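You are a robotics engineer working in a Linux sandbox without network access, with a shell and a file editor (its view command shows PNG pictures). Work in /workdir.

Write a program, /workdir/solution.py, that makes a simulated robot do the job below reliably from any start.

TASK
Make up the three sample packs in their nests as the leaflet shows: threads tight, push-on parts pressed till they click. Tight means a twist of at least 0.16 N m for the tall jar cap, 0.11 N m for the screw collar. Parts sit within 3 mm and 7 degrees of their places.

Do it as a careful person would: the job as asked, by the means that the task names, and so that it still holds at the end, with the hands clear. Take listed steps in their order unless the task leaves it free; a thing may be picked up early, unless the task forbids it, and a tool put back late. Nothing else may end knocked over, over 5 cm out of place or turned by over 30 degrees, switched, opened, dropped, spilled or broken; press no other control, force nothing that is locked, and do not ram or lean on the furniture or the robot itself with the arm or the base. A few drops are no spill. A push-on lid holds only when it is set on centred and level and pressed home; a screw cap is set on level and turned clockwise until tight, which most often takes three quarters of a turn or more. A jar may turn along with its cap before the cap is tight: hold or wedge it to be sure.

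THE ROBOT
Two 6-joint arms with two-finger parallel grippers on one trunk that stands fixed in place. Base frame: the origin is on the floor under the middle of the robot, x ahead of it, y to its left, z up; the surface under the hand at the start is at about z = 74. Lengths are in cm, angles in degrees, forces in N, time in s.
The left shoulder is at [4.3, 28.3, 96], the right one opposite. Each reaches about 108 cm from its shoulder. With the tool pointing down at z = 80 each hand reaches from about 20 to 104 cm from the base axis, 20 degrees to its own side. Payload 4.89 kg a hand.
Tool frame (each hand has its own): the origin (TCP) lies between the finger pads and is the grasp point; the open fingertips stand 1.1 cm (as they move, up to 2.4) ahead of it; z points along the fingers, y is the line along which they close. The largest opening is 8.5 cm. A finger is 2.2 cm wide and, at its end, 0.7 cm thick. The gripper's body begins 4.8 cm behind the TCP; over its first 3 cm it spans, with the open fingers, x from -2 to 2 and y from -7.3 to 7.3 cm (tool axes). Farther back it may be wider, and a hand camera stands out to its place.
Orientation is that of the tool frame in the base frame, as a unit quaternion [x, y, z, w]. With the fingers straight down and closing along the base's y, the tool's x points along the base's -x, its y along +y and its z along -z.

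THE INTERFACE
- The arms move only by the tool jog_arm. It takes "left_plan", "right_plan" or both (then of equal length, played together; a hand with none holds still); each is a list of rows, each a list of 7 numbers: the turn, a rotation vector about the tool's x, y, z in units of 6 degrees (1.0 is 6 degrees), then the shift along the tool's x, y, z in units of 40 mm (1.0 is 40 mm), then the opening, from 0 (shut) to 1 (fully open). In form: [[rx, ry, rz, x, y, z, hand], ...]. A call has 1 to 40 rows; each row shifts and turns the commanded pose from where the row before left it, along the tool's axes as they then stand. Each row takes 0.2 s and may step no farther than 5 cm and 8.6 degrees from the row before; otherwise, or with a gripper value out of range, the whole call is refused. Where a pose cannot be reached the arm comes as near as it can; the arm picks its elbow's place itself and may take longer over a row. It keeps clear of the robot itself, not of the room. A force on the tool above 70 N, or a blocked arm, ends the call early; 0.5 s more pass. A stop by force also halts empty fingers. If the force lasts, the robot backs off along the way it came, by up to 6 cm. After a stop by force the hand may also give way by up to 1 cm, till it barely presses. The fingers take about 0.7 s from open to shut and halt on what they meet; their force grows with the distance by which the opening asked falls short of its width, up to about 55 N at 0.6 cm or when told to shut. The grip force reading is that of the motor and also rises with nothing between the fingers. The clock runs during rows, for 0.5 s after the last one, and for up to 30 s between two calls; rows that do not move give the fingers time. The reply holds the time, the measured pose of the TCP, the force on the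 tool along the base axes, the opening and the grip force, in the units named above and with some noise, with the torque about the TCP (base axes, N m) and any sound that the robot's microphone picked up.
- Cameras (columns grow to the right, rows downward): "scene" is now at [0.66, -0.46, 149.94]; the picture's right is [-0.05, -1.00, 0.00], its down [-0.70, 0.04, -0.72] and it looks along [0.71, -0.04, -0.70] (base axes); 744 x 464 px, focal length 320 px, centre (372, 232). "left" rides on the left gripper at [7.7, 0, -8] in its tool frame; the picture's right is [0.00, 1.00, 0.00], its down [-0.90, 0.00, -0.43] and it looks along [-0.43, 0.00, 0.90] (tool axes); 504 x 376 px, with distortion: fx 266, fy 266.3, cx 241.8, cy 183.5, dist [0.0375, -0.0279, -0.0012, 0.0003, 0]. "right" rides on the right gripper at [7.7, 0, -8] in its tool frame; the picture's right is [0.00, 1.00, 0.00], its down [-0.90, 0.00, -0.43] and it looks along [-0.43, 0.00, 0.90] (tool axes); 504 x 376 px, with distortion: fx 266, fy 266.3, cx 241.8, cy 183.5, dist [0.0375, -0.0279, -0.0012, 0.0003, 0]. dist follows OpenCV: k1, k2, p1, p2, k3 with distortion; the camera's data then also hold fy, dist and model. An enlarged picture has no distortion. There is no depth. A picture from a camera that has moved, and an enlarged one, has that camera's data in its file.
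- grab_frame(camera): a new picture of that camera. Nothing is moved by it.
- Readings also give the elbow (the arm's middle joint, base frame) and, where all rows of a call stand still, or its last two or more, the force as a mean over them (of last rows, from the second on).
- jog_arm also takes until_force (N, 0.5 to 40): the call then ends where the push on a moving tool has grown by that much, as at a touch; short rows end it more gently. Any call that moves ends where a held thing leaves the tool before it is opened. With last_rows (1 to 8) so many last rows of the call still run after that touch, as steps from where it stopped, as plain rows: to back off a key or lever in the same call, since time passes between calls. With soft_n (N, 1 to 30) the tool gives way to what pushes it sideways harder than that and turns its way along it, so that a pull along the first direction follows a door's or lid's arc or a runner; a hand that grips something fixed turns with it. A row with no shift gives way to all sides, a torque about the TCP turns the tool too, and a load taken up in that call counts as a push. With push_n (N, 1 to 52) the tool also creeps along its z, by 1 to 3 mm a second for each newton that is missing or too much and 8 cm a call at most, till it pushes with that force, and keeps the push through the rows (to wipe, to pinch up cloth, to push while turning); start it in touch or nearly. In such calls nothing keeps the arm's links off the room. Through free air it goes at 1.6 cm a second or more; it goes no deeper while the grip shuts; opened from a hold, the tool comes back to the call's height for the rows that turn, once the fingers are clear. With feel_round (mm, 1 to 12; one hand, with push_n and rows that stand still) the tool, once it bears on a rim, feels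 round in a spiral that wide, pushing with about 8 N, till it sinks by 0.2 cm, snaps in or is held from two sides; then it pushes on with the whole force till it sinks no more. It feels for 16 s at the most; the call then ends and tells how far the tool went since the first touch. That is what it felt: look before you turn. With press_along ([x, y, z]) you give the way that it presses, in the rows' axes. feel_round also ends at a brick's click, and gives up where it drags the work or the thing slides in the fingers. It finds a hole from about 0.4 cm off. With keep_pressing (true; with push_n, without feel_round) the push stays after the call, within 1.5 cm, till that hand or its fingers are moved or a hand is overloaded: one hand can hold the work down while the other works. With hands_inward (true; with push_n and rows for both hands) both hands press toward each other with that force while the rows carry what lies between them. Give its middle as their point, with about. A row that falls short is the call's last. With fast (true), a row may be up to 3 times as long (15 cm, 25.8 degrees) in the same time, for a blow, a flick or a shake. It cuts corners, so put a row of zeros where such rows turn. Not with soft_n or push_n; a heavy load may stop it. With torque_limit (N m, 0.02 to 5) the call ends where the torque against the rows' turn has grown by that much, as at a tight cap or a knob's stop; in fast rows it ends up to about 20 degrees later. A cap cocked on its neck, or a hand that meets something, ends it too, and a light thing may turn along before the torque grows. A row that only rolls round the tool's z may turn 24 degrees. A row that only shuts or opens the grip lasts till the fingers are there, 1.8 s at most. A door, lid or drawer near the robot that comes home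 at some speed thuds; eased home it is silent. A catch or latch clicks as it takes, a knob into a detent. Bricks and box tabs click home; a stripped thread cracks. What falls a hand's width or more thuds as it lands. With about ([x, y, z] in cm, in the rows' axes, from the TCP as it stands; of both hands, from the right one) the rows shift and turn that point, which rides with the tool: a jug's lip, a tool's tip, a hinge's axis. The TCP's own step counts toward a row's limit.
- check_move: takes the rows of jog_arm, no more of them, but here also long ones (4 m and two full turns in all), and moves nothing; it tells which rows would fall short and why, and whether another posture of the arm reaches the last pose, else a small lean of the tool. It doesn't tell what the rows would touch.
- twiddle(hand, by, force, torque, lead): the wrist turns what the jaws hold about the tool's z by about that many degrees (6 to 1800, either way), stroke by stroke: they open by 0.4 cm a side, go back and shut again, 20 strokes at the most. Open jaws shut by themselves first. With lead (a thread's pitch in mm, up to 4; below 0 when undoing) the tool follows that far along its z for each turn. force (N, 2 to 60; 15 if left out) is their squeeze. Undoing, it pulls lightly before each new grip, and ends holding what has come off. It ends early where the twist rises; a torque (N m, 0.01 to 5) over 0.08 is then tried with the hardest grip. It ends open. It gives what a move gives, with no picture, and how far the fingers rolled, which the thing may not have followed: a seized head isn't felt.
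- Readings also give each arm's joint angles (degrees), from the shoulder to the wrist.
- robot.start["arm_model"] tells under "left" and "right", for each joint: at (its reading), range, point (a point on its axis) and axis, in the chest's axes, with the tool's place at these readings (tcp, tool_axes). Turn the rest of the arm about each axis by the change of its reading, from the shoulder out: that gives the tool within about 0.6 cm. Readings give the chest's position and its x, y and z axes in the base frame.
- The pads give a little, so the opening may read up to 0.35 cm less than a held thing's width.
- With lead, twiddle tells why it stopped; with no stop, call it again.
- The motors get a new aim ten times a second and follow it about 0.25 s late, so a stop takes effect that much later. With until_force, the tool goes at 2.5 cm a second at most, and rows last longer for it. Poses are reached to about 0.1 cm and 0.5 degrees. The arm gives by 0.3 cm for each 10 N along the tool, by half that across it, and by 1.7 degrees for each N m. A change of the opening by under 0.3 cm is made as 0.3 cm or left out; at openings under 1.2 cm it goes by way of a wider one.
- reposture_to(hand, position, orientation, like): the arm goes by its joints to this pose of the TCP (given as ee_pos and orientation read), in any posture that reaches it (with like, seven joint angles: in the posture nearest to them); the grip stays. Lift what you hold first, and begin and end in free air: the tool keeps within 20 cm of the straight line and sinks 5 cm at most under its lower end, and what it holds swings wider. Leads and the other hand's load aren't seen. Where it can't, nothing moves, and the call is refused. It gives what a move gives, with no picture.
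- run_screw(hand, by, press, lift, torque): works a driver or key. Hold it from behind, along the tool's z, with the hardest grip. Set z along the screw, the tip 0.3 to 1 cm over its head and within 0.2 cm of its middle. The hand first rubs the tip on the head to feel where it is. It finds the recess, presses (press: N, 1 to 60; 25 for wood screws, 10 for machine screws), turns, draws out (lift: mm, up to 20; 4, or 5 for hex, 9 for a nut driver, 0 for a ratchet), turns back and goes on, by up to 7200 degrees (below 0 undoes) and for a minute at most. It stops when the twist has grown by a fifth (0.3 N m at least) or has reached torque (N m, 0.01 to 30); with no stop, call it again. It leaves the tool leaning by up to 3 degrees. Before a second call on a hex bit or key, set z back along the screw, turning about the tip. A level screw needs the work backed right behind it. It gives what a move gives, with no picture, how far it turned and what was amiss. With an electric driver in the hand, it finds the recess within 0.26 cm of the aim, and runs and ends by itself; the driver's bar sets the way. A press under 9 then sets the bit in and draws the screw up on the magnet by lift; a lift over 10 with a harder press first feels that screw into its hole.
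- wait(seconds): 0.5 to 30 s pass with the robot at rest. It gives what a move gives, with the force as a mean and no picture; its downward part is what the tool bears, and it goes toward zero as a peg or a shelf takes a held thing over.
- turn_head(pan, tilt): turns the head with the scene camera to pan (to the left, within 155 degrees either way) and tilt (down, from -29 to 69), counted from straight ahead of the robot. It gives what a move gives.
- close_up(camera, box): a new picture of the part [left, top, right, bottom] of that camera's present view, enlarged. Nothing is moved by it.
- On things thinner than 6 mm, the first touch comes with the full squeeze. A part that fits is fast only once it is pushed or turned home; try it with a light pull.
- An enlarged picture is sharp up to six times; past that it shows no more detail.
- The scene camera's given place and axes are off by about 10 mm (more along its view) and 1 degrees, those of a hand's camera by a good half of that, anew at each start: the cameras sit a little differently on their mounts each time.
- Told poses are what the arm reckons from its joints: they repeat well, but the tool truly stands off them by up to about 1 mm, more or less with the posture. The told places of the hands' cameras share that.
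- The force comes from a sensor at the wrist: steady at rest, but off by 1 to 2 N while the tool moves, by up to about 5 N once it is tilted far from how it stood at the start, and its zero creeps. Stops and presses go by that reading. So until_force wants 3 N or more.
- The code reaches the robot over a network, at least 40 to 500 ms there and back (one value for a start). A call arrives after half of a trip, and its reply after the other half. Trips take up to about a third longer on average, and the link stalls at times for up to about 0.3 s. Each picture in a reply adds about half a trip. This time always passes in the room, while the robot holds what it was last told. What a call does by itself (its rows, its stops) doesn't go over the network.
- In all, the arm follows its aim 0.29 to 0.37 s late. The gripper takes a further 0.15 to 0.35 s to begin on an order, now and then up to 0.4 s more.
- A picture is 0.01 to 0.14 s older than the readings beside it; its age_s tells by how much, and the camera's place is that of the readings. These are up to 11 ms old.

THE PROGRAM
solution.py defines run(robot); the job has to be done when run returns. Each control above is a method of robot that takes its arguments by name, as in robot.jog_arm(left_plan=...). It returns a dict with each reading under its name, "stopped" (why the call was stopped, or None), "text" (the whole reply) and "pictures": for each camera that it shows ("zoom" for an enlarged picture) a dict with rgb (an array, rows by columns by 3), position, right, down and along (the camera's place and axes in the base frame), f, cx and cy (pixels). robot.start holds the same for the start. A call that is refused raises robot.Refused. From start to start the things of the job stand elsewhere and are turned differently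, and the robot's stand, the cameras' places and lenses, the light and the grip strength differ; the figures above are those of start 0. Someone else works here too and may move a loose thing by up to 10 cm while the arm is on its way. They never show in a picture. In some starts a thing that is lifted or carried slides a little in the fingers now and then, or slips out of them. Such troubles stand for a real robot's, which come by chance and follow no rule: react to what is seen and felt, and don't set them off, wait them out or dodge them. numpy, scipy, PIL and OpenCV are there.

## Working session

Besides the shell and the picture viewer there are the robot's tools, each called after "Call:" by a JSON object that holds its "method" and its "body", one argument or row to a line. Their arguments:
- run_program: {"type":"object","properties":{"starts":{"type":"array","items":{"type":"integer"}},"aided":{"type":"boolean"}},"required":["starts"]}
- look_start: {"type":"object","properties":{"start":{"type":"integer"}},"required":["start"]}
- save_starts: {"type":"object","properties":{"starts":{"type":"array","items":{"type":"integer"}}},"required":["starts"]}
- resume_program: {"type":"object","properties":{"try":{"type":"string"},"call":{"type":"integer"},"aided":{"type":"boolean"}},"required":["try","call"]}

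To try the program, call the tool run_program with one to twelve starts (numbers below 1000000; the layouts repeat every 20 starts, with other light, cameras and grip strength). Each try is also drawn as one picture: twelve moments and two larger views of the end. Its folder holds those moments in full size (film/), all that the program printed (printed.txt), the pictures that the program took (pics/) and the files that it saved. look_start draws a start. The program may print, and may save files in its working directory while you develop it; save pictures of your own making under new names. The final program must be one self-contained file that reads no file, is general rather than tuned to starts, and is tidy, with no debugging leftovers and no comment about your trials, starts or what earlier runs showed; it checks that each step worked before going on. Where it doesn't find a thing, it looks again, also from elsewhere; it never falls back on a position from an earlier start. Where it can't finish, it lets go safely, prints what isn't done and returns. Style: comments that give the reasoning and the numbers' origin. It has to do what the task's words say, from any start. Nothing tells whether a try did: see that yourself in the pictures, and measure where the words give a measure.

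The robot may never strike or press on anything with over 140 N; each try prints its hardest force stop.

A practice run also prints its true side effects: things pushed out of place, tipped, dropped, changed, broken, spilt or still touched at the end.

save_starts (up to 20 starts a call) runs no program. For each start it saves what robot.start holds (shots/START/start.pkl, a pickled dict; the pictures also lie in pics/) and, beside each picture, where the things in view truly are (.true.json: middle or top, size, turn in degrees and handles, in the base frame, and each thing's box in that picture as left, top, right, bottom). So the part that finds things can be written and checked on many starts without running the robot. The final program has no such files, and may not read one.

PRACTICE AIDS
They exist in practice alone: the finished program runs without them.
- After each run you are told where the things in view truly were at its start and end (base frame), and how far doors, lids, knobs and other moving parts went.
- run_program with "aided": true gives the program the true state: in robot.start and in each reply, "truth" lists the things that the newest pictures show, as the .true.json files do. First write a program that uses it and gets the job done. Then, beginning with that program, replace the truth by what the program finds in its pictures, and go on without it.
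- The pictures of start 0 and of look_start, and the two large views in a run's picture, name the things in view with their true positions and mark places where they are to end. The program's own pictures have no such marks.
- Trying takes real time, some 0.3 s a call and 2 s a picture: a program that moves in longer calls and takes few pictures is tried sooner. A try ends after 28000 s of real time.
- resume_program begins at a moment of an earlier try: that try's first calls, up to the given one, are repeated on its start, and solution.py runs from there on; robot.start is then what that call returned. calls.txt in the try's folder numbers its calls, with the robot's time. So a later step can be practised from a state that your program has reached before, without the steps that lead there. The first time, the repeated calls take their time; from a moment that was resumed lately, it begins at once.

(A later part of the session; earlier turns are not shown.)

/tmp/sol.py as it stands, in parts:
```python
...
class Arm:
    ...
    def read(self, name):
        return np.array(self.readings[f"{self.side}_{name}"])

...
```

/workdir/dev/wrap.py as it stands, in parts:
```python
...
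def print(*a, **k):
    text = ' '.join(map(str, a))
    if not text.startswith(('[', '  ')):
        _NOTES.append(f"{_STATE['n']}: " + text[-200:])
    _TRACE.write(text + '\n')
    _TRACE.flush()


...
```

```bash
cd /workdir && grep -v "measure ->" runs/022_start3/trace.txt | awk '/^\[ 241/{p=1} p' | grep -v "until_force.*  $" | cut -c1-215 | sed -n '2,12p'; echo ...;  awk '/=========== screw collar/{p=1} p' runs/022_start3/trace.txt | grep -v "until_force.*  $" | cut -c1-215 | sed -n '10,75p'
```

```text
[ 241  582.9]   plan -> right final=True pick yaw 93 slant 0 put yaw 15 slant 0 tilt 0 open 5.0 goal [ 73.54 -17.51  75.4 ]
[ 247  593.5]   take -> airless barrel at [ 59.89 -26.97  77.9 ] yaw 78 tilt 0 ERR [-0.01  0.03 -0.  ] yaw -1 truetilt 0 gap 3.35 hold [ 0.04 -0.    7.29  0.    0.   15.  ]
[ 249  598.0]     check_hold -> True airless barrel at [ 73.59 -17.56  82.23] yaw -0 tilt 0 ERR [-0.01  0.04  0.03] yaw -1 truetilt 0 hold [0.01 0.02 7.29]
[ 249  598.0]   line_up -> [-0.01 -0.09  0.  ]
[ 254  606.8]     jog 10 {'until_force': 5} z 82.7 F [0.6, 0.3, 0.8] Tz 0.0 gap 3.35 stopped in row 10 (right hand): the force on the tool changed by as mu 
[ 254  606.8]   insert -> True left [-0.   -0.    0.01]
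[ 258  612.5]   look_at_seat -> True airless barrel at [ 73.53 -17.64  79.31] yaw 2 tilt 0 ERR [0.03 0.06 0.01] yaw 1 truetilt 0 off seat [0.13 0.01 0.32 1.98]
[ 258  612.5] fit -> airless barrel fitted=True
[ 258  612.5] fit =========== refill pod
[ 260  616.5]   look_round -> True refill pod at [53.29 -7.52 76.2 ] yaw 0 tilt 0 ERR [-0.01 -0.02  0.  ] yaw -100 truetilt 0
[ 260  616.5]   plan -> right final=True pick yaw 0 slant 0 put yaw -0 slant 0 tilt 0 open 6.0 goal [73.56 -0.31 76.  ]
...
[ 428  962.1]     measure -> share 0.46 moved [ 0.03 -0.13  0.04] [ 0.82 -0.55  0.  ]
[ 428  962.1]     measure -> share 0.21 moved [-0.11 -0.13 -0.14] [0.02 0.08 0.  ]
[ 428  962.1]     measure -> share 0.55 moved [ 0.14 -0.09  1.03] [ 3.87  4.56 -0.  ]
[ 428  962.1]     measure -> share 0.85 moved [-0.02 -0.03  0.58] [ 7.79  8.85 -0.  ]
[ 428  962.1]   look_at_seat -> True screw collar at [73.68 -9.07 84.17] yaw -0 tilt 12 ERR [ 0.08  0.03 -0.03] yaw 80 truetilt 13 off seat [ 0.2   1.16 11.8   0.  ]
[ 428  962.1]   plan -> right final=True pick yaw -45 slant 12 put yaw -30 slant 0 tilt 0 open 4.7 goal [73.55 -8.91 82.06]
[ 430  967.6]     measure -> share 0.77 moved [-0.05  0.    0.03] [-0.25  0.5   0.32]
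[ 434  974.5]   take -> screw collar at [73.64 -9.06 84.19] yaw 0 tilt 12 ERR [-0.06  0.04 -0.01] yaw 80 truetilt 12 gap 3.05 hold [  0.03   0.     2.94  -0.03  -0.05 -44.93]
[ 436  977.5]       measure -> share 0.78 moved [ 0.02  0.01 -0.01] [0.03 0.06 0.  ]
[ 436  977.5]       measure -> share 0.74 moved [ 0.01  0.02 -0.  ] [0.24 0.42 0.  ]
[ 436  977.5]     check_hold -> True screw collar at [73.5  -8.94 88.17] yaw 15 tilt 0 ERR [ 0.    0.06 -0.03] yaw 81 truetilt 1 hold [0.02 0.02 2.95]
[ 436  977.5]     measure -> share 0.73 moved [ 0.02 -0.09  0.  ] [-0. -0.  0.]
[ 436  977.5]   line_up -> [ 0.02 -0.09  0.  ]
[ 441  987.4]     jog 17 {'until_force': 5} z 86.13 F [0.9, 0.5, 0.0] Tz -0.04 gap 3.05 stopped in row 16 (right hand): the force on the tool changed by as mu 
[ 442  989.0]   insert -> True left [-0.02  0.    0.49]
[ 494 1065.6]   screw -> True
[ 499 1076.0]     measure -> share 0.92 moved [ 0.01 -0.06 -0.07] [ 0.11 -0.4  -0.  ]
[ 499 1076.0]   look_at_seat -> True screw collar at [73.55 -8.98 82.94] yaw 111 tilt 0 ERR [ 0.05  0.02 -0.06] yaw 171 truetilt 0 off seat [ 0.06 -0.07  0.42  0.  ]
[ 499 1076.0] fit -> screw collar fitted=True
[ 499 1076.0] fit =========== airless pump
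[ 501 1080.9]     measure -> share 0.78 moved [-0.01  0.   -0.  ] [ 0.  0. -0.]
[ 501 1080.9]   look_round -> True airless pump at [ 80.94 -48.55  75.85] yaw -0 tilt 0 ERR [-0.06 -0.05  0.05] yaw -150 truetilt 0
[ 501 1080.9]   plan -> right final=True pick yaw -0 slant 0 put yaw 15 slant 0 tilt 0 open 5.0 goal [ 73.54 -17.51  82.2 ]
[ 503 1085.2]     measure -> share 0.82 moved [ 0.04  0.07 -0.03] [ 0.  0. -0.]
[ 506 1091.6]   take -> airless pump at [ 80.98 -48.49  75.82] yaw -0 tilt 0 ERR [ 0.08  0.01 -0.08] yaw -150 truetilt 0 gap 3.35 hold [-0.01  0.01  3.56 -0.11  0.11 -0.  ]
[ 508 1095.7]       measure -> share 0.83 moved [-0.04  0.    0.06] [ 0.01 -0.02  0.  ]
[ 508 1095.7]       measure -> share 0.89 moved [-0.01  0.02  0.09] [ 0.5  -1.88  0.  ]
[ 508 1095.7]     check_hold -> True airless pump at [ 73.45 -17.48  86.43] yaw 15 tilt 0 ERR [0.05 0.02 0.03] yaw -150 truetilt 0 hold [0.02 0.02 3.5 ]
[ 508 1095.7]     measure -> share 0.77 moved [ 0.03 -0.02  0.02] [-0.  0. -0.]
[ 508 1095.7]   line_up -> [ 0.03 -0.02  0.  ]
DROP airless pump at [ 73.57 -17.6   87.27]
[ 516 1107.5]     jog 7 {'until_force': 5} z 87.21 F [0.6, 0.0, 0.7] Tz -0.03 gap 3.24 stopped in row 1 (right hand): the force on the tool changed by as muc 
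[ 517 1109.2]     jog 7 {'until_force': 12} z 87.05 F [0.7, 0.6, 0.3] Tz -0.02 gap 3.21 stopped in row 4 (right hand): the force on the tool changed by as muc 
[ 518 1126.6]     jog 3 {'push_n': 10, 'feel_round': 3} z 86.84 F [-0.7, -0.4, 8.0] Tz -0.01 gap 3.24  
[ 519 1128.2]     jog 6 {'until_force': 8} z 86.86 F [0.2, 0.3, 2.1] Tz -0.02 gap 3.24 stopped in row 4 (right hand): the force on the tool changed by as muc 
[ 519 1128.2]   insert -> False left [ 0.19 -0.21  1.16]
[ 521 1130.6]       measure -> share 0.38 moved [ 0.03 -0.03 -0.41] [ 0.01 -0.05  0.  ]
[ 521 1130.6]       measure -> share 0.33 moved [-0.06 -0.02 -0.31] [ 2.54 -9.28  0.05]
[ 521 1130.6]     check_hold -> False airless pump at [ 73.56 -17.53  86.25] yaw 15 tilt 0 ERR [-0.04  0.17  0.65] yaw -133 truetilt 45 hold [0.02 0.02 3.5 ]
[ 521 1130.6]     measure -> share 0.69 moved [ 0.02 -0.02  0.02] [ 0.  0. -0.]
[ 521 1130.6]   line_up -> [ 0.02 -0.02  0.  ]
[ 523 1134.4]     jog 8 {'until_force': 5} z 86.91 F [0.9, 0.0, 1.1] Tz -0.02 gap 3.24 stopped in row 5 (right hand): the force on the tool changed by as muc 
[ 524 1136.1]     jog 6 {'until_force': 12} z 86.91 F [0.7, -0.1, 1.4] Tz -0.02 gap 3.24 stopped in row 5 (right hand): the force on the tool changed by as muc 
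[ 525 1153.5]     jog 3 {'push_n': 10, 'feel_round': 3} z 86.87 F [0.3, -1.1, 10.6] Tz -0.07 gap 3.21  
[ 526 1154.8]     jog 6 {'until_force': 8} z 86.87 F [1.4, 0.1, 1.3] Tz -0.02 gap 3.21 stopped in row 3 (right hand): the force on the tool changed by as muc 
[ 526 1154.8]   insert -> False left [ 0.01 -0.1   1.17]
[ 528 1157.3]       measure -> share 0.34 moved [ 0.01 -0.04 -0.42] [ 0.02 -0.08  0.  ]
[ 528 1157.3]       measure -> share 0.42 moved [-0.13 -0.01 -0.28] [ 2.47 -8.91  0.05]
[ 528 1157.3]     check_hold -> False airless pump at [ 73.5  -17.55  86.35] yaw 16 tilt 1 ERR [-0.1   0.15  0.65] yaw -133 truetilt 45 hold [0.02 0.02 3.5 ]
[ 528 1157.3]     measure -> share 0.71 moved [-0.   -0.03  0.01] [-0.  0.  0.]
[ 528 1157.3]   line_up -> [-0.   -0.03  0.  ]
[ 533 1164.8]     jog 7 {'until_force': 5} z 86.89 F [0.8, 0.3, 1.0] Tz -0.01 gap 3.21 stopped in row 4 (right hand): the force on the tool changed by as muc 
[ 534 1166.3]     jog 6 {'until_force': 12} z 86.89 F [0.8, 0.2, 0.8] Tz -0.02 gap 3.21 stopped in row 4 (right hand): the force on the tool changed by as muc 
[ 535 1183.8]     jog 3 {'push_n': 10, 'feel_round': 3} z 86.85 F [-1.1, -0.7, 8.8] Tz -0.02 gap 3.21  
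[ 536 1185.1]     jog 6 {'until_force': 8} z 86.84 F [0.5, -0.1, 2.3] Tz -0.05 gap 3.21 stopped in row 2 (right hand): the force on the tool changed by as muc 
[ 536 1185.1]   insert -> False left [ 0.19 -0.08  1.14]
trying again: the airless pump does not go onto its seat
[ 536 1185.1]   set_down [ 60.   -27.01  74.  ] tilt 0
[ 538 1188.8]       measure -> share 0.25 moved [ 0.05  0.02 -0.57] [ 0.   -0.01  0.  ]
[ 538 1188.8]       measure -> share 0.41 moved [ 0.18  0.06 -0.65] [ 0.42 -1.56  0.01]
[ 538 1188.8]     check_hold -> False airless pump at [ 60.08 -26.91  77.79] yaw 15 tilt 0 ERR [-0.12  0.19  0.59] yaw -135 truetilt 44 hold [0.02 0.02 3.5 ]
[ 540 1192.3]     jog 10 {'until_force': 4} z 78.4 F [0.9, 0.7, 0.0] Tz -0.02 gap 3.21 stopped in row 4 (right hand): the force on the tool changed by as muc 
[ 551 1216.3]     study -> True airless pump at [ 61.29 -28.38  75.7 ] yaw 21 tilt 90 ERR [-0.01  0.02 -0.  ] yaw -89 truetilt 90
[ 551 1216.3]   look_round -> True airless pump at [ 61.29 -28.38  75.7 ] yaw 21 tilt 90 ERR [-0.01  0.02 -0.  ] yaw -89 truetilt 90
[ 551 1216.3]   plan -> right final=False pick yaw 110 slant 35 put yaw 120 slant 55 tilt 0 open 5.0 goal [ 66. -33.  74.]
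[ 553 1233.5]     measure -> share 0.81 moved [ 0.03 -0.07  0.02] [-0.85 -0.32 -0.87]
```

View /workdir/runs/022_start3/film.png

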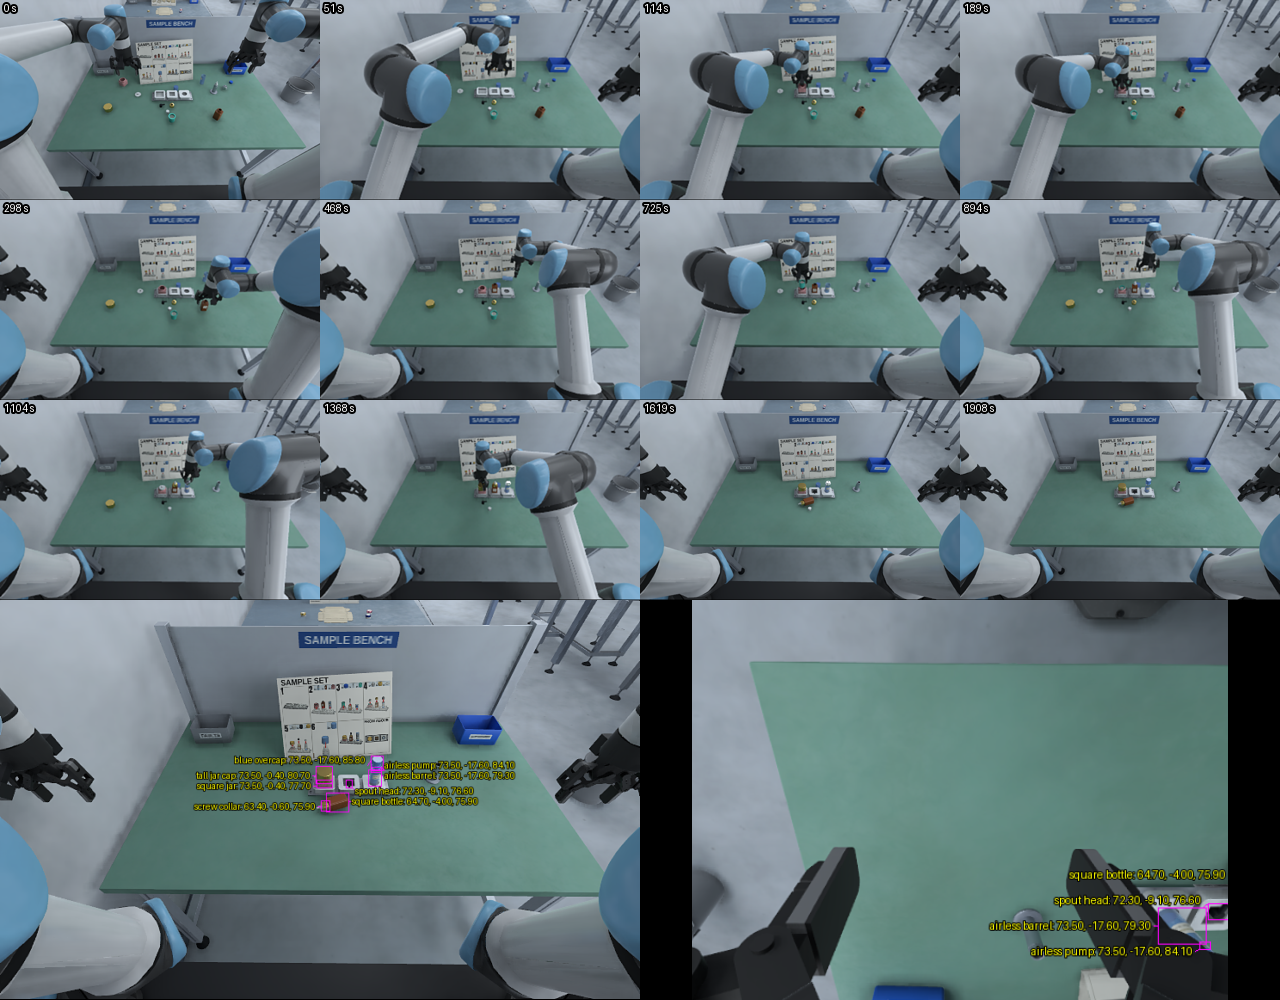

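```bash
cd /workdir && awk '/=========== spout/{p=1} p' runs/022_start3/trace.txt | cut -c1-235 | sed -n '9,50p'; python3 - <<'EOF'
import pickle
log=pickle.load(open('/workdir/runs/022_start3/log.pkl','rb'))
last={}
for n,(name,kw,r) in enumerate(log):
    if isinstance(r,str): continue
    for t in r.get('truth') or []:
        if t['name'] in('airless barrel','square bottle') and n>258:
            s=(round(t['yaw']/2),round(t['tilt']/2))
            if last.get(t['name'])!=s: print(n,t['name'],t['centre'],t['yaw'],t['tilt'])
            last[t['name']]=s
EOF
```

```text
[ 659 1437.3]       measure -> share 0.98 moved [ 0.07  0.02 -0.02] [ 0.13 -0.49  0.32]
[ 659 1437.3]     check_hold -> True spout head at [72.76 -8.91 88.24] yaw 1 tilt 0 ERR [ 0.06  0.09 -0.06] yaw -1 truetilt 0 hold [-0.02  0.02  2.88]
[ 659 1437.3]     measure -> share 0.78 moved [-0.05 -0.06  0.02] [ 0.  0. -0.]
[ 659 1437.3]   line_up -> [-0.05 -0.06  0.  ]
DROP spout head at [73.59 -8.93 90.12]
trying again: the spout head has slipped
[ 663 1444.3]     jog 4 {} z 92.86 F [0.5, 0.7, -0.2] Tz -0.02 gap 0.0 stopped in row 3 (right hand): the held thing left the tool; the comma 
[ 665 1448.0]     measure -> share 0.48 moved [-0.18  0.1  -0.28] [0.89 1.47 1.49]
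[ 665 1448.0]     measure -> share 0.41 moved [-0.02  0.02 -0.  ] [0.9  0.17 4.7 ]
[ 665 1448.0]     measure -> share 0.37 moved [-0.1   0.04 -0.13] [0.88 0.83 4.89]
[ 665 1448.0]     measure -> share 0.44 moved [-0.07  0.37  0.24] [-4.64  1.77 -1.71]
[ 665 1448.0]     measure -> share 0.50 moved [-0.01  0.38 -0.44] [-3.43  0.25 -2.08]
[ 665 1448.0]     measure -> share 0.60 moved [-0.41  0.16 -0.07] [-8.96 -1.82 -2.11]
[ 667 1452.9]     measure -> share 0.42 moved [-0.16  0.23  0.16] [ 0.06 -0.7  -1.51]
[ 667 1452.9]     measure -> share 0.48 moved [-0.23  0.14  0.1 ] [-0.94 -3.09 -3.67]
[ 667 1452.9]     measure -> share 0.49 moved [-0.23  0.12 -0.08] [-0.86 -3.3  -3.95]
[ 667 1452.9]     measure -> share 0.65 moved [-0.14  0.07  0.77] [-6.79 -8.62 -6.87]
[ 667 1452.9]     measure -> share 0.48 moved [-0.28  0.37 -0.13] [ 1.6  -1.61 -3.3 ]
[ 667 1452.9]     measure -> share 0.83 moved [-0.1  -0.07 -0.19] [-19.36  -6.84  -4.23]
[ 667 1452.9]   look_at_seat -> True spout head at [72.51 -8.6  86.54] yaw -4 tilt 21 ERR [0.01 0.1  0.04] yaw -3 truetilt 21 off seat [ 0.34  0.65 20.53  4.01]
[ 667 1452.9]   plan -> right final=False pick yaw 131 slant 16 put yaw 135 slant 5 tilt 0 open 3.5 goal [57.  6. 74.]
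[ 669 1460.2]     measure -> share 0.91 moved [0.03 0.04 0.15] [2.77 5.18 3.07]
[ 671 1464.3]     jog 6 {'until_force': 8} z 88.67 F [-0.2, 0.9, 0.1] Tz -0.01 gap 3.51  
[ 672 1466.0]   take -> spout head at [72.59 -8.66 86.79] yaw -0 tilt 17 ERR [0.09 0.04 0.29] yaw 1 truetilt 21 gap 1.89 hold [ -0.61  -0.01   2.79   6.02   2.22 135.04]
[ 672 1466.0]   set_down [57.  6. 74.] tilt 0
[ 674 1469.9]       measure -> share 0.97 moved [-0.04  0.03 -0.13] [-0.02  0.04 -0.54]
[ 674 1469.9]       measure -> share 0.94 moved [-0.05  0.04 -0.14] [-0.03  0.05 -0.65]
[ 674 1469.9]     check_hold -> True spout head at [56.21  6.05 76.82] yaw -0 tilt 0 ERR [ 0.11 -0.05  0.12] yaw -0 truetilt 6 hold [-0.65  0.    2.92]
[ 676 1474.1]     jog 7 {'until_force': 4} z 76.99 F [0.8, 0.2, 0.7] Tz -0.04 gap 1.89 stopped in row 7 (right hand): the force on the tool changed by as muc 
[ 681 1490.4]     measure -> share 0.88 moved [ 0.11  0.05 -0.02] [ 0.   -0.    0.63]
[ 681 1490.4]   look_round -> True spout head at [56.17  6.13 74.98] yaw 1 tilt 0 ERR [ 0.07  0.13 -0.02] yaw -0 truetilt 0
[ 681 1490.4]   plan -> left final=True pick yaw 1 slant 0 put yaw -0 slant 0 tilt 0 open 3.5 goal [73.55 -8.91 85.  ]
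[ 683 1494.9]     measure -> share 0.92 moved [-0.   -0.02  0.02] [0.   0.   0.45]
[ 685 1498.7]     jog 5 {'until_force': 8} z 76.87 F [-0.3, 0.0, 0.5] Tz 0.0 gap 3.51  
[ 689 1504.2]   take -> spout head at [56.17  6.1  75.  ] yaw 1 tilt 0 ERR [ 0.07  0.1  -0.  ] yaw 0 truetilt 0 gap 1.89 hold [-0.05  0.01  2.95 -0.11 -0.    0.06]
[ 691 1508.3]       measure -> share 0.95 moved [ 0.04 -0.01 -0.04] [ 0.    0.26 -0.4 ]
[ 691 1508.3]       measure -> share 0.98 moved [-0.03 -0.    0.01] [-0.    1.17 -0.33]
[ 691 1508.3]     check_hold -> True spout head at [72.79 -8.91 88.01] yaw -0 tilt 0 ERR [ 0.19  0.09 -0.09] yaw -0 truetilt 1 hold [-0.09 -0.01  2.99]
[ 691 1508.3]     measure -> share 0.18 moved [ 0.16 -0.09  0.01] [-0. -0. -0.]
[ 691 1508.3]   line_up -> [0. 0. 0.]
[ 693 1512.3]     jog 5 {'until_force': 5} z 88.3 F [0.0, 0.4, -0.5] Tz 0.01 gap 1.89  
[ 693 1512.3]   insert -> True left [-0.04  0.01  0.31]
259 square bottle [73.5, -9.0, 79.4] -90.0 0
259 airless barrel [73.5, -17.7, 79.3] -89.0 0
325 square bottle [73.5, -9.0, 79.4] -91.0 0
378 airless barrel [73.4, -17.6, 79.4] -88.0 2
379 airless barrel [73.5, -17.6, 79.3] -88.0 0
443 square bottle [73.5, -9.0, 79.4] -90.0 0
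446 square bottle [73.5, -9.0, 79.4] -92.0 0
510 airless barrel [73.5, -17.6, 79.3] -90.0 0
512 airless barrel [73.5, -17.5, 79.3] -90.0 2
513 airless barrel [73.5, -17.5, 79.4] -89.0 2
515 airless barrel [73.5, -17.5, 79.3] -85.0 1
516 airless barrel [73.5, -17.5, 79.3] -82.0 1
517 airless barrel [73.5, -17.5, 79.3] -81.0 1
523 airless barrel [73.5, -17.5, 79.3] -79.0 2
525 airless barrel [73.5, -17.5, 79.3] -77.0 1
534 airless barrel [73.5, -17.5, 79.3] -76.0 2
535 airless barrel [73.6, -17.5, 79.4] -73.0 2
537 airless barrel [73.5, -17.6, 79.3] -73.0 0
673 square bottle [64.7, -4.0, 75.9] -159.0 90
```

```bash
cd /workdir && python3 - <<'EOF'
import glob,re,collections
import numpy as np
S=collections.defaultdict(lambda:collections.defaultdict(list))
for f in glob.glob('runs/01[78]_*/trace.txt')+glob.glob('runs/02[12]_*/trace.txt'):
    L=open(f).read().split('\n'); part=None
    sh=lambda l: float(re.search(r'share (\S+)',l).group(1)) if 'share' in l else None
    for i,l in enumerate(L):
        if '===========' in l: part=l.split('= ')[1]
        if 'line_up ->' in l and sh(L[i-1]) is not None: S['line_up'][part].append(sh(L[i-1]))
        if 'check_hold ->' in l: S['hold'][part].append(max(sh(L[i-1]),sh(L[i-2])))
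        if 'look_round -> True' in l and sh(L[i-1]) is not None: S['round'][part].append(sh(L[i-1]))
        if 'look_at_seat -> True' in l: S['seat'][part].append(sh(L[i-1]))
        if 'plan ->' in l and sh(L[i+1]) is not None: S['confirm'][part].append(sh(L[i+1]))
for k in S:
    print(k)
    for p,v in S[k].items(): print('  ',p.ljust(18),len(v),np.sort(v)[:6],np.median(v))
EOF
```

```text
round
   square jar         21 [0.91 0.94 0.94 0.94 0.95 0.95] 0.97
   square bottle      22 [0.84 0.84 0.86 0.87 0.87 0.87] 0.895
   airless barrel     35 [0.72 0.73 0.77 0.77 0.79 0.81] 0.88
   refill pod         22 [0.98 0.98 0.99 0.99 0.99 0.99] 0.99
   dip tube pump      25 [0.64 0.65 0.67 0.69 0.85 0.86] 0.9
   follower piston    20 [0.91 0.93 0.94 0.94 0.94 0.94] 0.98
   sealing disc       21 [0.94 0.95 0.97 0.97 0.97 0.97] 0.98
   screw collar       22 [0.68 0.7  0.7  0.77 0.8  0.81] 0.865
   airless pump       20 [0.78 0.79 0.8  0.81 0.81 0.81] 0.83
   tall jar cap       19 [0.75 0.78 0.83 0.83 0.84 0.84] 0.86
   spout head         19 [0.84 0.84 0.85 0.85 0.85 0.85] 0.9
   airless actuator   18 [0.89 0.94 0.94 0.97 0.97 1.  ] 1.0
   blue overcap       19 [0.8  0.82 0.83 0.83 0.83 0.83] 0.88
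confirm
   square jar         25 [0.02 0.48 0.85 0.85 0.86 0.87] 0.91
   square bottle      26 [0.7  0.7  0.75 0.77 0.77 0.77] 0.8200000000000001
   airless barrel     30 [0.74 0.75 0.77 0.78 0.79 0.81] 0.865
   refill pod         26 [0.03 0.8  0.84 0.86 0.86 0.87] 0.91
   dip tube pump      25 [0.38 0.38 0.41 0.44 0.89 0.92] 0.98
   follower piston    25 [0.   0.49 0.56 0.63 0.72 0.94] 1.0
   sealing disc       22 [0.   0.   0.89 0.9  0.91 0.91] 0.935
   screw collar       21 [0.75 0.76 0.77 0.77 0.77 0.78] 0.78
   airless pump       23 [0.   0.75 0.76 0.78 0.81 0.81] 0.84
   tall jar cap       22 [0.8  0.86 0.87 0.88 0.88 0.89] 0.915
   spout head         24 [0.74 0.75 0.83 0.83 0.83 0.83] 0.87
   airless actuator   19 [0.94 1.   1.   1.   1.   1.  ] 1.0
   blue overcap       19 [0.99 0.99 0.99 0.99 0.99 1.  ] 1.0
hold
   square jar         23 [0.63 0.82 0.83 0.85 0.85 0.87] 0.92
   square bottle      27 [0.36 0.38 0.4  0.46 0.74 0.77] 0.84
   airless barrel     32 [0.59 0.6  0.74 0.75 0.83 0.87] 0.91
   refill pod         23 [0.76 0.84 0.88 0.88 0.89 0.9 ] 0.93
   dip tube pump      19 [0.75 0.78 0.82 0.82 0.82 0.85] 0.9
   follower piston    22 [0.69 0.71 0.83 0.94 0.96 0.96] 1.0
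   sealing disc       19 [0.75 0.76 0.76 0.78 0.78 0.78] 0.82
   screw collar       18 [0.72 0.72 0.73 0.74 0.74 0.74] 0.765
   airless pump       23 [0.38 0.41 0.42 0.79 0.81 0.81] 0.85
   tall jar cap       19 [0.93 0.95 0.95 0.97 0.97 0.97] 0.98
   spout head         22 [0.75 0.76 0.76 0.8  0.82 0.83] 0.89
   airless actuator   18 [0.86 0.86 0.89 0.89 0.9  0.93] 0.93
   blue overcap       18 [0.92 0.92 0.94 0.97 0.97 0.97] 1.0
line_up
   square jar         22 [0.83 0.91 0.91 0.91 0.92 0.94] 0.95
   square bottle      23 [0.36 0.7  0.71 0.71 0.72 0.73] 0.77
   airless barrel     24 [0.61 0.66 0.7  0.7  0.71 0.71] 0.745
   refill pod         20 [0.77 0.79 0.79 0.81 0.82 0.83] 0.855
   dip tube pump      19 [0.73 0.75 0.76 0.78 0.8  0.81] 0.84
   follower piston    22 [0.64 0.68 0.7  0.7  0.72 0.74] 0.795
   sealing disc       19 [0.59 0.76 0.81 0.83 0.85 0.85] 0.87
   screw collar       18 [0.66 0.67 0.67 0.68 0.73 0.73] 0.755
   airless pump       20 [0.6  0.63 0.66 0.66 0.69 0.69] 0.73
   tall jar cap       19 [0.62 0.64 0.65 0.7  0.71 0.71] 0.75
   spout head         19 [0.18 0.65 0.7  0.71 0.72 0.74] 0.77
   airless actuator   18 [0.71 0.71 0.73 0.76 0.76 0.77] 0.795
   blue overcap       17 [0.68 0.69 0.69 0.7  0.73 0.74] 0.76
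seat
   square jar         19 [0.79 0.82 0.83 0.84 0.86 0.86] 0.88
   square bottle      20 [0.71 0.75 0.76 0.76 0.77 0.77] 0.79
   airless barrel     19 [0.7  0.73 0.73 0.78 0.78 0.81] 0.83
   refill pod         19 [0.97 0.97 0.99 0.99 0.99 0.99] 0.99
   dip tube pump      19 [0.89 0.91 0.92 0.92 0.93 0.93] 0.94
   follower piston    25 [0.6  0.62 0.67 0.85 0.88 1.  ] 1.0
   sealing disc       19 [0.67 0.68 0.78 0.79 0.79 0.81] 0.85
   screw collar       20 [0.73 0.78 0.81 0.81 0.81 0.85] 0.87
   airless pump       19 [0.8  0.81 0.83 0.83 0.83 0.84] 0.87
   tall jar cap       22 [0.83 0.87 0.89 0.89 0.91 0.91] 0.92
   spout head         18 [0.83 0.99 0.99 0.99 0.99 0.99] 1.0
   airless actuator   20 [0.87 0.9  0.9  0.9  0.92 0.92] 0.94
   blue overcap       21 [0.82 0.83 0.86 0.86 0.87 0.88] 0.89
```

```bash
cd /workdir && grep -n -B2 -A6 "check_hold -> False square bottle" runs/02[12]_*/trace.txt runs/01[78]*/trace.txt | cut -c1-230 | head -70; grep -n -B3 -A2 "look_at_seat -> True follower" runs/022_start2/trace.txt runs/022_start3/trace.txt | cut -c1-220 | grep -v jog | head -60
```

```text
runs/022_start1/trace.txt-115-[ 133  296.8]       measure -> share 0.34 moved [-0.05  0.01 -0.21] [0.24 0.1  0.76]
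runs/022_start1/trace.txt-116-[ 133  296.8]       measure -> share 0.38 moved [ 0.6  -0.03  0.01] [-0.16 -5.77 -0.23]
runs/022_start1/trace.txt:117:[ 133  296.8]     check_hold -> False square bottle at [63.44 -8.98 82.28] yaw -1 tilt 0 ERR [0.94 0.02 0.18] yaw 0 truetilt 18 hold [-1.17  0.05  7.45]
runs/022_start1/trace.txt-118-[ 133  296.8]     measure -> share 0.36 moved [ 0.02 -0.03  0.01] [-0.  0. -0.]
runs/022_start1/trace.txt-119-[ 133  296.8]   line_up -> [0. 0. 0.]
runs/022_start1/trace.txt-120-[ 135  300.2]     jog 10 {'until_force': 5} z 84.51 F [-0.5, 0.4, 0.5] Tz 0.04 gap 3.8 stopped in row 5 (right hand): the force on the tool changed by as muc 
runs/022_start1/trace.txt-121-[ 136  301.7]     jog 8 {'until_force': 12} z 84.46 F [-0.3, 0.6, 0.9] Tz 0.03 gap 3.8 stopped in row 4 (right hand): the force on the tool changed by as muc 
runs/022_start1/trace.txt-122-[ 137  319.1]     jog 3 {'push_n': 10, 'feel_round': 3} z 84.41 F [2.0, -3.3, 7.2] Tz 0.07 gap 3.8  
runs/022_start1/trace.txt-123-[ 138  320.5]     jog 8 {'until_force': 8} z 84.36 F [0.2, -0.1, 1.6] Tz 0.04 gap 3.8 stopped in row 4 (right hand): the force on the tool changed by as muc 
--
runs/022_start1/trace.txt-127-[ 140  323.5]       measure -> share 0.36 moved [-0.03  0.   -0.12] [0.14 0.03 0.46]
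runs/022_start1/trace.txt-128-[ 140  323.5]       measure -> share 0.32 moved [ 0.62  0.02 -0.02] [ 0.1  -5.4  -0.15]
runs/022_start1/trace.txt:129:[ 140  323.5]     check_hold -> False square bottle at [47.97 -8.87 79.91] yaw 2 tilt 0 ERR [0.97 0.03 0.11] yaw -0 truetilt 19 hold [-1.17  0.05  7.45]
runs/022_start1/trace.txt-130-[ 142  326.9]     jog 25 {'until_force': 4} z 81.9 F [-0.4, 0.5, 0.1] Tz 0.05 gap 3.8 stopped in row 5 (right hand): the force on the tool changed by as muc 
runs/022_start1/trace.txt-131-[ 153  349.1]     study -> True square bottle at [46.17 -8.92 78.  ] yaw 3 tilt 0 ERR [0.07 0.08 0.  ] yaw -3 truetilt 0
runs/022_start1/trace.txt-132-[ 153  349.1]   look_round -> True square bottle at [46.17 -8.92 78.  ] yaw 3 tilt 0 ERR [0.07 0.08 0.  ] yaw -3 truetilt 0
runs/022_start1/trace.txt-133-[ 155  364.5]     measure -> share 0.73 moved [ 0.01 -0.04 -0.04] [ 0.   -0.    1.14]
runs/022_start1/trace.txt-134-[ 155  364.5]   find_front -> square bottle at [46.18 -8.96 77.96] yaw 5 tilt 0 ERR [ 0.08  0.04 -0.04] yaw -1 truetilt 0
runs/022_start1/trace.txt-135-[ 155  364.5]   plan -> right final=True pick yaw 5 slant 0 put yaw -1 slant 0 tilt 0 open 5.4 goal [63.47 -9.07 75.4 ]
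--
runs/022_start2/trace.txt-87-[  98  229.4]       measure -> share 0.25 moved [ 0.01  0.05 -0.6 ] [ 0.03  0.11 -0.11]
runs/022_start2/trace.txt-88-[  98  229.4]       measure -> share 0.40 moved [ 0.71 -0.11 -0.69] [-1.14 -4.48 -1.2 ]
runs/022_start2/trace.txt:89:[  98  229.4]     check_hold -> False square bottle at [ 65.98 -17.94  79.95] yaw -14 tilt 0 ERR [-0.92  0.26  1.45] yaw 3 truetilt 0 hold [ 0.04 -0.    6.78]
runs/022_start2/trace.txt-90-[ 100  232.7]     jog 24 {'until_force': 4} z 82.26 F [-0.1, 0.7, 1.6] Tz 0.02 gap 3.84 stopped in row 3 (right hand): the force on the tool changed by as muc 
runs/022_start2/trace.txt-91-[ 110  254.7]     study -> True square bottle at [ 66.98 -18.27  78.  ] yaw 73 tilt 0 ERR [-0.02  0.03  0.  ] yaw 89 truetilt 0
runs/022_start2/trace.txt-92-[ 110  254.7]   look_round -> True square bottle at [ 66.98 -18.27  78.  ] yaw 73 tilt 0 ERR [-0.02  0.03  0.  ] yaw 89 truetilt 0
runs/022_start2/trace.txt-93-[ 112  269.7]     measure -> share 0.77 moved [ 0.02 -0.01 -0.04] [ 0.   -0.   -0.92]
runs/022_start2/trace.txt-94-[ 112  269.7]   find_front -> square bottle at [ 67.   -18.28  77.96] yaw -18 tilt 0 ERR [ 0.    0.02 -0.04] yaw -2 truetilt 0
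runs/022_start2/trace.txt-95-[ 112  269.7]   plan -> right final=True pick yaw -18 slant 0 put yaw 0 slant 0 tilt 0 open 5.4 goal [73.52  5.98 75.4 ]
runs/022_start2/trace.txt-240-DROP follower piston at [73.47 -2.59 86.73]
runs/022_start2/trace.txt-241-trying again: the follower piston has slipped
runs/022_start2/trace.txt-242-[ 298  677.3]     measure -> share 1.00 moved [-0.03  0.03 -0.01] [-0.06 -0.07  0.  ]
runs/022_start2/trace.txt:243:[ 298  677.3]   look_at_seat -> True follower piston at [73.49 -2.59 76.59] yaw 0 tilt 0 ERR [-0.01  0.01 -0.01] yaw -72 truetilt 0 off seat [ 0.04 -0.01  0.1   0.  ]
runs/022_start2/trace.txt-244-[ 298  677.3] fit -> follower piston fitted=True
runs/022_start2/trace.txt-245-[ 298  677.3] fit =========== sealing disc
--
runs/022_start3/trace.txt-246-trying again: the follower piston has slipped
runs/022_start3/trace.txt-247-[ 347  810.6]     measure -> share 0.12 moved [ 0.06 -0.1  -0.02] [0.24 0.14 0.  ]
runs/022_start3/trace.txt-248-[ 347  810.6]     measure -> share 0.62 moved [ 0.07 -0.11  0.  ] [ 0.24  0.15 -0.  ]
runs/022_start3/trace.txt:249:[ 347  810.6]   look_at_seat -> True follower piston at [ 73.61 -17.62  83.3 ] yaw 30 tilt 0 ERR [ 0.01 -0.02 -0.2 ] yaw 74 truetilt 33 off seat [0.13 6.7  0.28 0.  ]
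runs/022_start3/trace.txt-250-[ 347  810.6]   plan -> right final=True pick yaw 0 slant 0 put yaw -0 slant 0 tilt 0 open 4.2 goal [ 73.54 -17.51  75.8 ]
runs/022_start3/trace.txt-251-[ 349  815.2]     measure -> share 0.56 moved [ 0.01  0.11 -0.22] [ 3.21 -0.15 -0.  ]
--
runs/022_start3/trace.txt-261-[ 362  835.3]     measure -> share 0.19 moved [-0.01  0.03  0.01] [-0.07 -0.03 -0.  ]
runs/022_start3/trace.txt-262-[ 362  835.3]     measure -> share 0.54 moved [ 0.1  -0.08  0.18] [ 0.17  0.23 -0.  ]
runs/022_start3/trace.txt-263-[ 362  835.3]     measure -> share 0.67 moved [ 0.02 -0.04  0.18] [ 0.08 -0.   -0.  ]
runs/022_start3/trace.txt:264:[ 362  835.3]   look_at_seat -> True follower piston at [ 73.57 -17.56  84.18] yaw 30 tilt 0 ERR [-0.03  0.04  0.68] yaw 78 truetilt 26 off seat [0.05 7.58 0.08 0.  ]
runs/022_start3/trace.txt-265-[ 362  835.3]   plan -> right final=True pick yaw -0 slant 0 put yaw -0 slant 0 tilt 0 open 4.2 goal [ 73.54 -17.51  75.8 ]
runs/022_start3/trace.txt-266-[ 364  840.4]     measure -> share 0.49 moved [-0.47 -0.11 -0.37] [ 1.28 -0.11 -0.  ]
runs/022_start3/trace.txt-267-trying again: the follower piston is not where it was
runs/022_start3/trace.txt-268-[ 366  843.9]     measure -> share 0.15 moved [-0.04 -0.   -0.  ] [ 0.01 -0.1  -0.  ]
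runs/022_start3/trace.txt-269-[ 366  843.9]     measure -> share 0.60 moved [ 0.1  -0.11  0.13] [ 0.23  0.24 -0.  ]
runs/022_start3/trace.txt:270:[ 366  843.9]   look_at_seat -> True follower piston at [ 73.65 -17.62  83.43] yaw 30 tilt 0 ERR [ 0.05 -0.02 -0.07] yaw 78 truetilt 26 off seat [0.15 6.83 0.33 0.  ]
runs/022_start3/trace.txt-271-[ 366  843.9]   plan -> right final=True pick yaw -0 slant 0 put yaw -0 slant 0 tilt 0 open 4.2 goal [ 73.54 -17.51  75.8 ]
runs/022_start3/trace.txt-272-[ 368  848.5]     measure -> share 0.63 moved [-0.09  0.11 -0.13] [ 5.21  0.69 -0.  ]
--
runs/022_start3/trace.txt-281-[ 378  864.9]   insert -> True left [0.05 0.06 6.63]
runs/022_start3/trace.txt-282-[ 382  870.7]     measure -> share 0.17 moved [-0.03 -0.01  0.  ] [ 0.03 -0.08  0.  ]
runs/022_start3/trace.txt-283-[ 382  870.7]     measure -> share 0.85 moved [ 0.09 -0.07  0.23] [0.08 0.08 0.  ]
runs/022_start3/trace.txt:284:[ 382  870.7]   look_at_seat -> True follower piston at [ 73.64 -17.58  83.53] yaw 30 tilt 0 ERR [0.04 0.02 0.13] yaw 79 truetilt 15 off seat [0.12 6.93 0.11 0.  ]
runs/022_start3/trace.txt-285-[ 382  870.7]   plan -> right final=True pick yaw -0 slant 0 put yaw -0 slant 0 tilt 0 open 4.2 goal [ 73.54 -17.51  75.8 ]
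runs/022_start3/trace.txt-286-[ 384  875.0]     measure -> share 0.94 moved [-0.1   0.05 -0.19] [ 4.35  4.45 -0.  ]
--
runs/022_start3/trace.txt-295-[ 392  889.0]   insert -> True left [ 0.06 -0.02  6.62]
runs/022_start3/trace.txt-296-[ 396  894.3]     measure -> share 1.00 moved [ 0.02  0.03 -0.01] [-0.06  0.06  0.  ]
runs/022_start3/trace.txt:297:[ 396  894.3]   look_at_seat -> True follower piston at [ 73.57 -17.49  76.59] yaw 30 tilt 0 ERR [ 0.07  0.01 -0.01] yaw 81 truetilt 0 off seat [ 0.04 -0.01  0.08  0.  ]
runs/022_start3/trace.txt-298-[ 396  894.3] fit -> follower piston fitted=True
runs/022_start3/trace.txt-299-[ 396  894.3] fit =========== sealing disc
```

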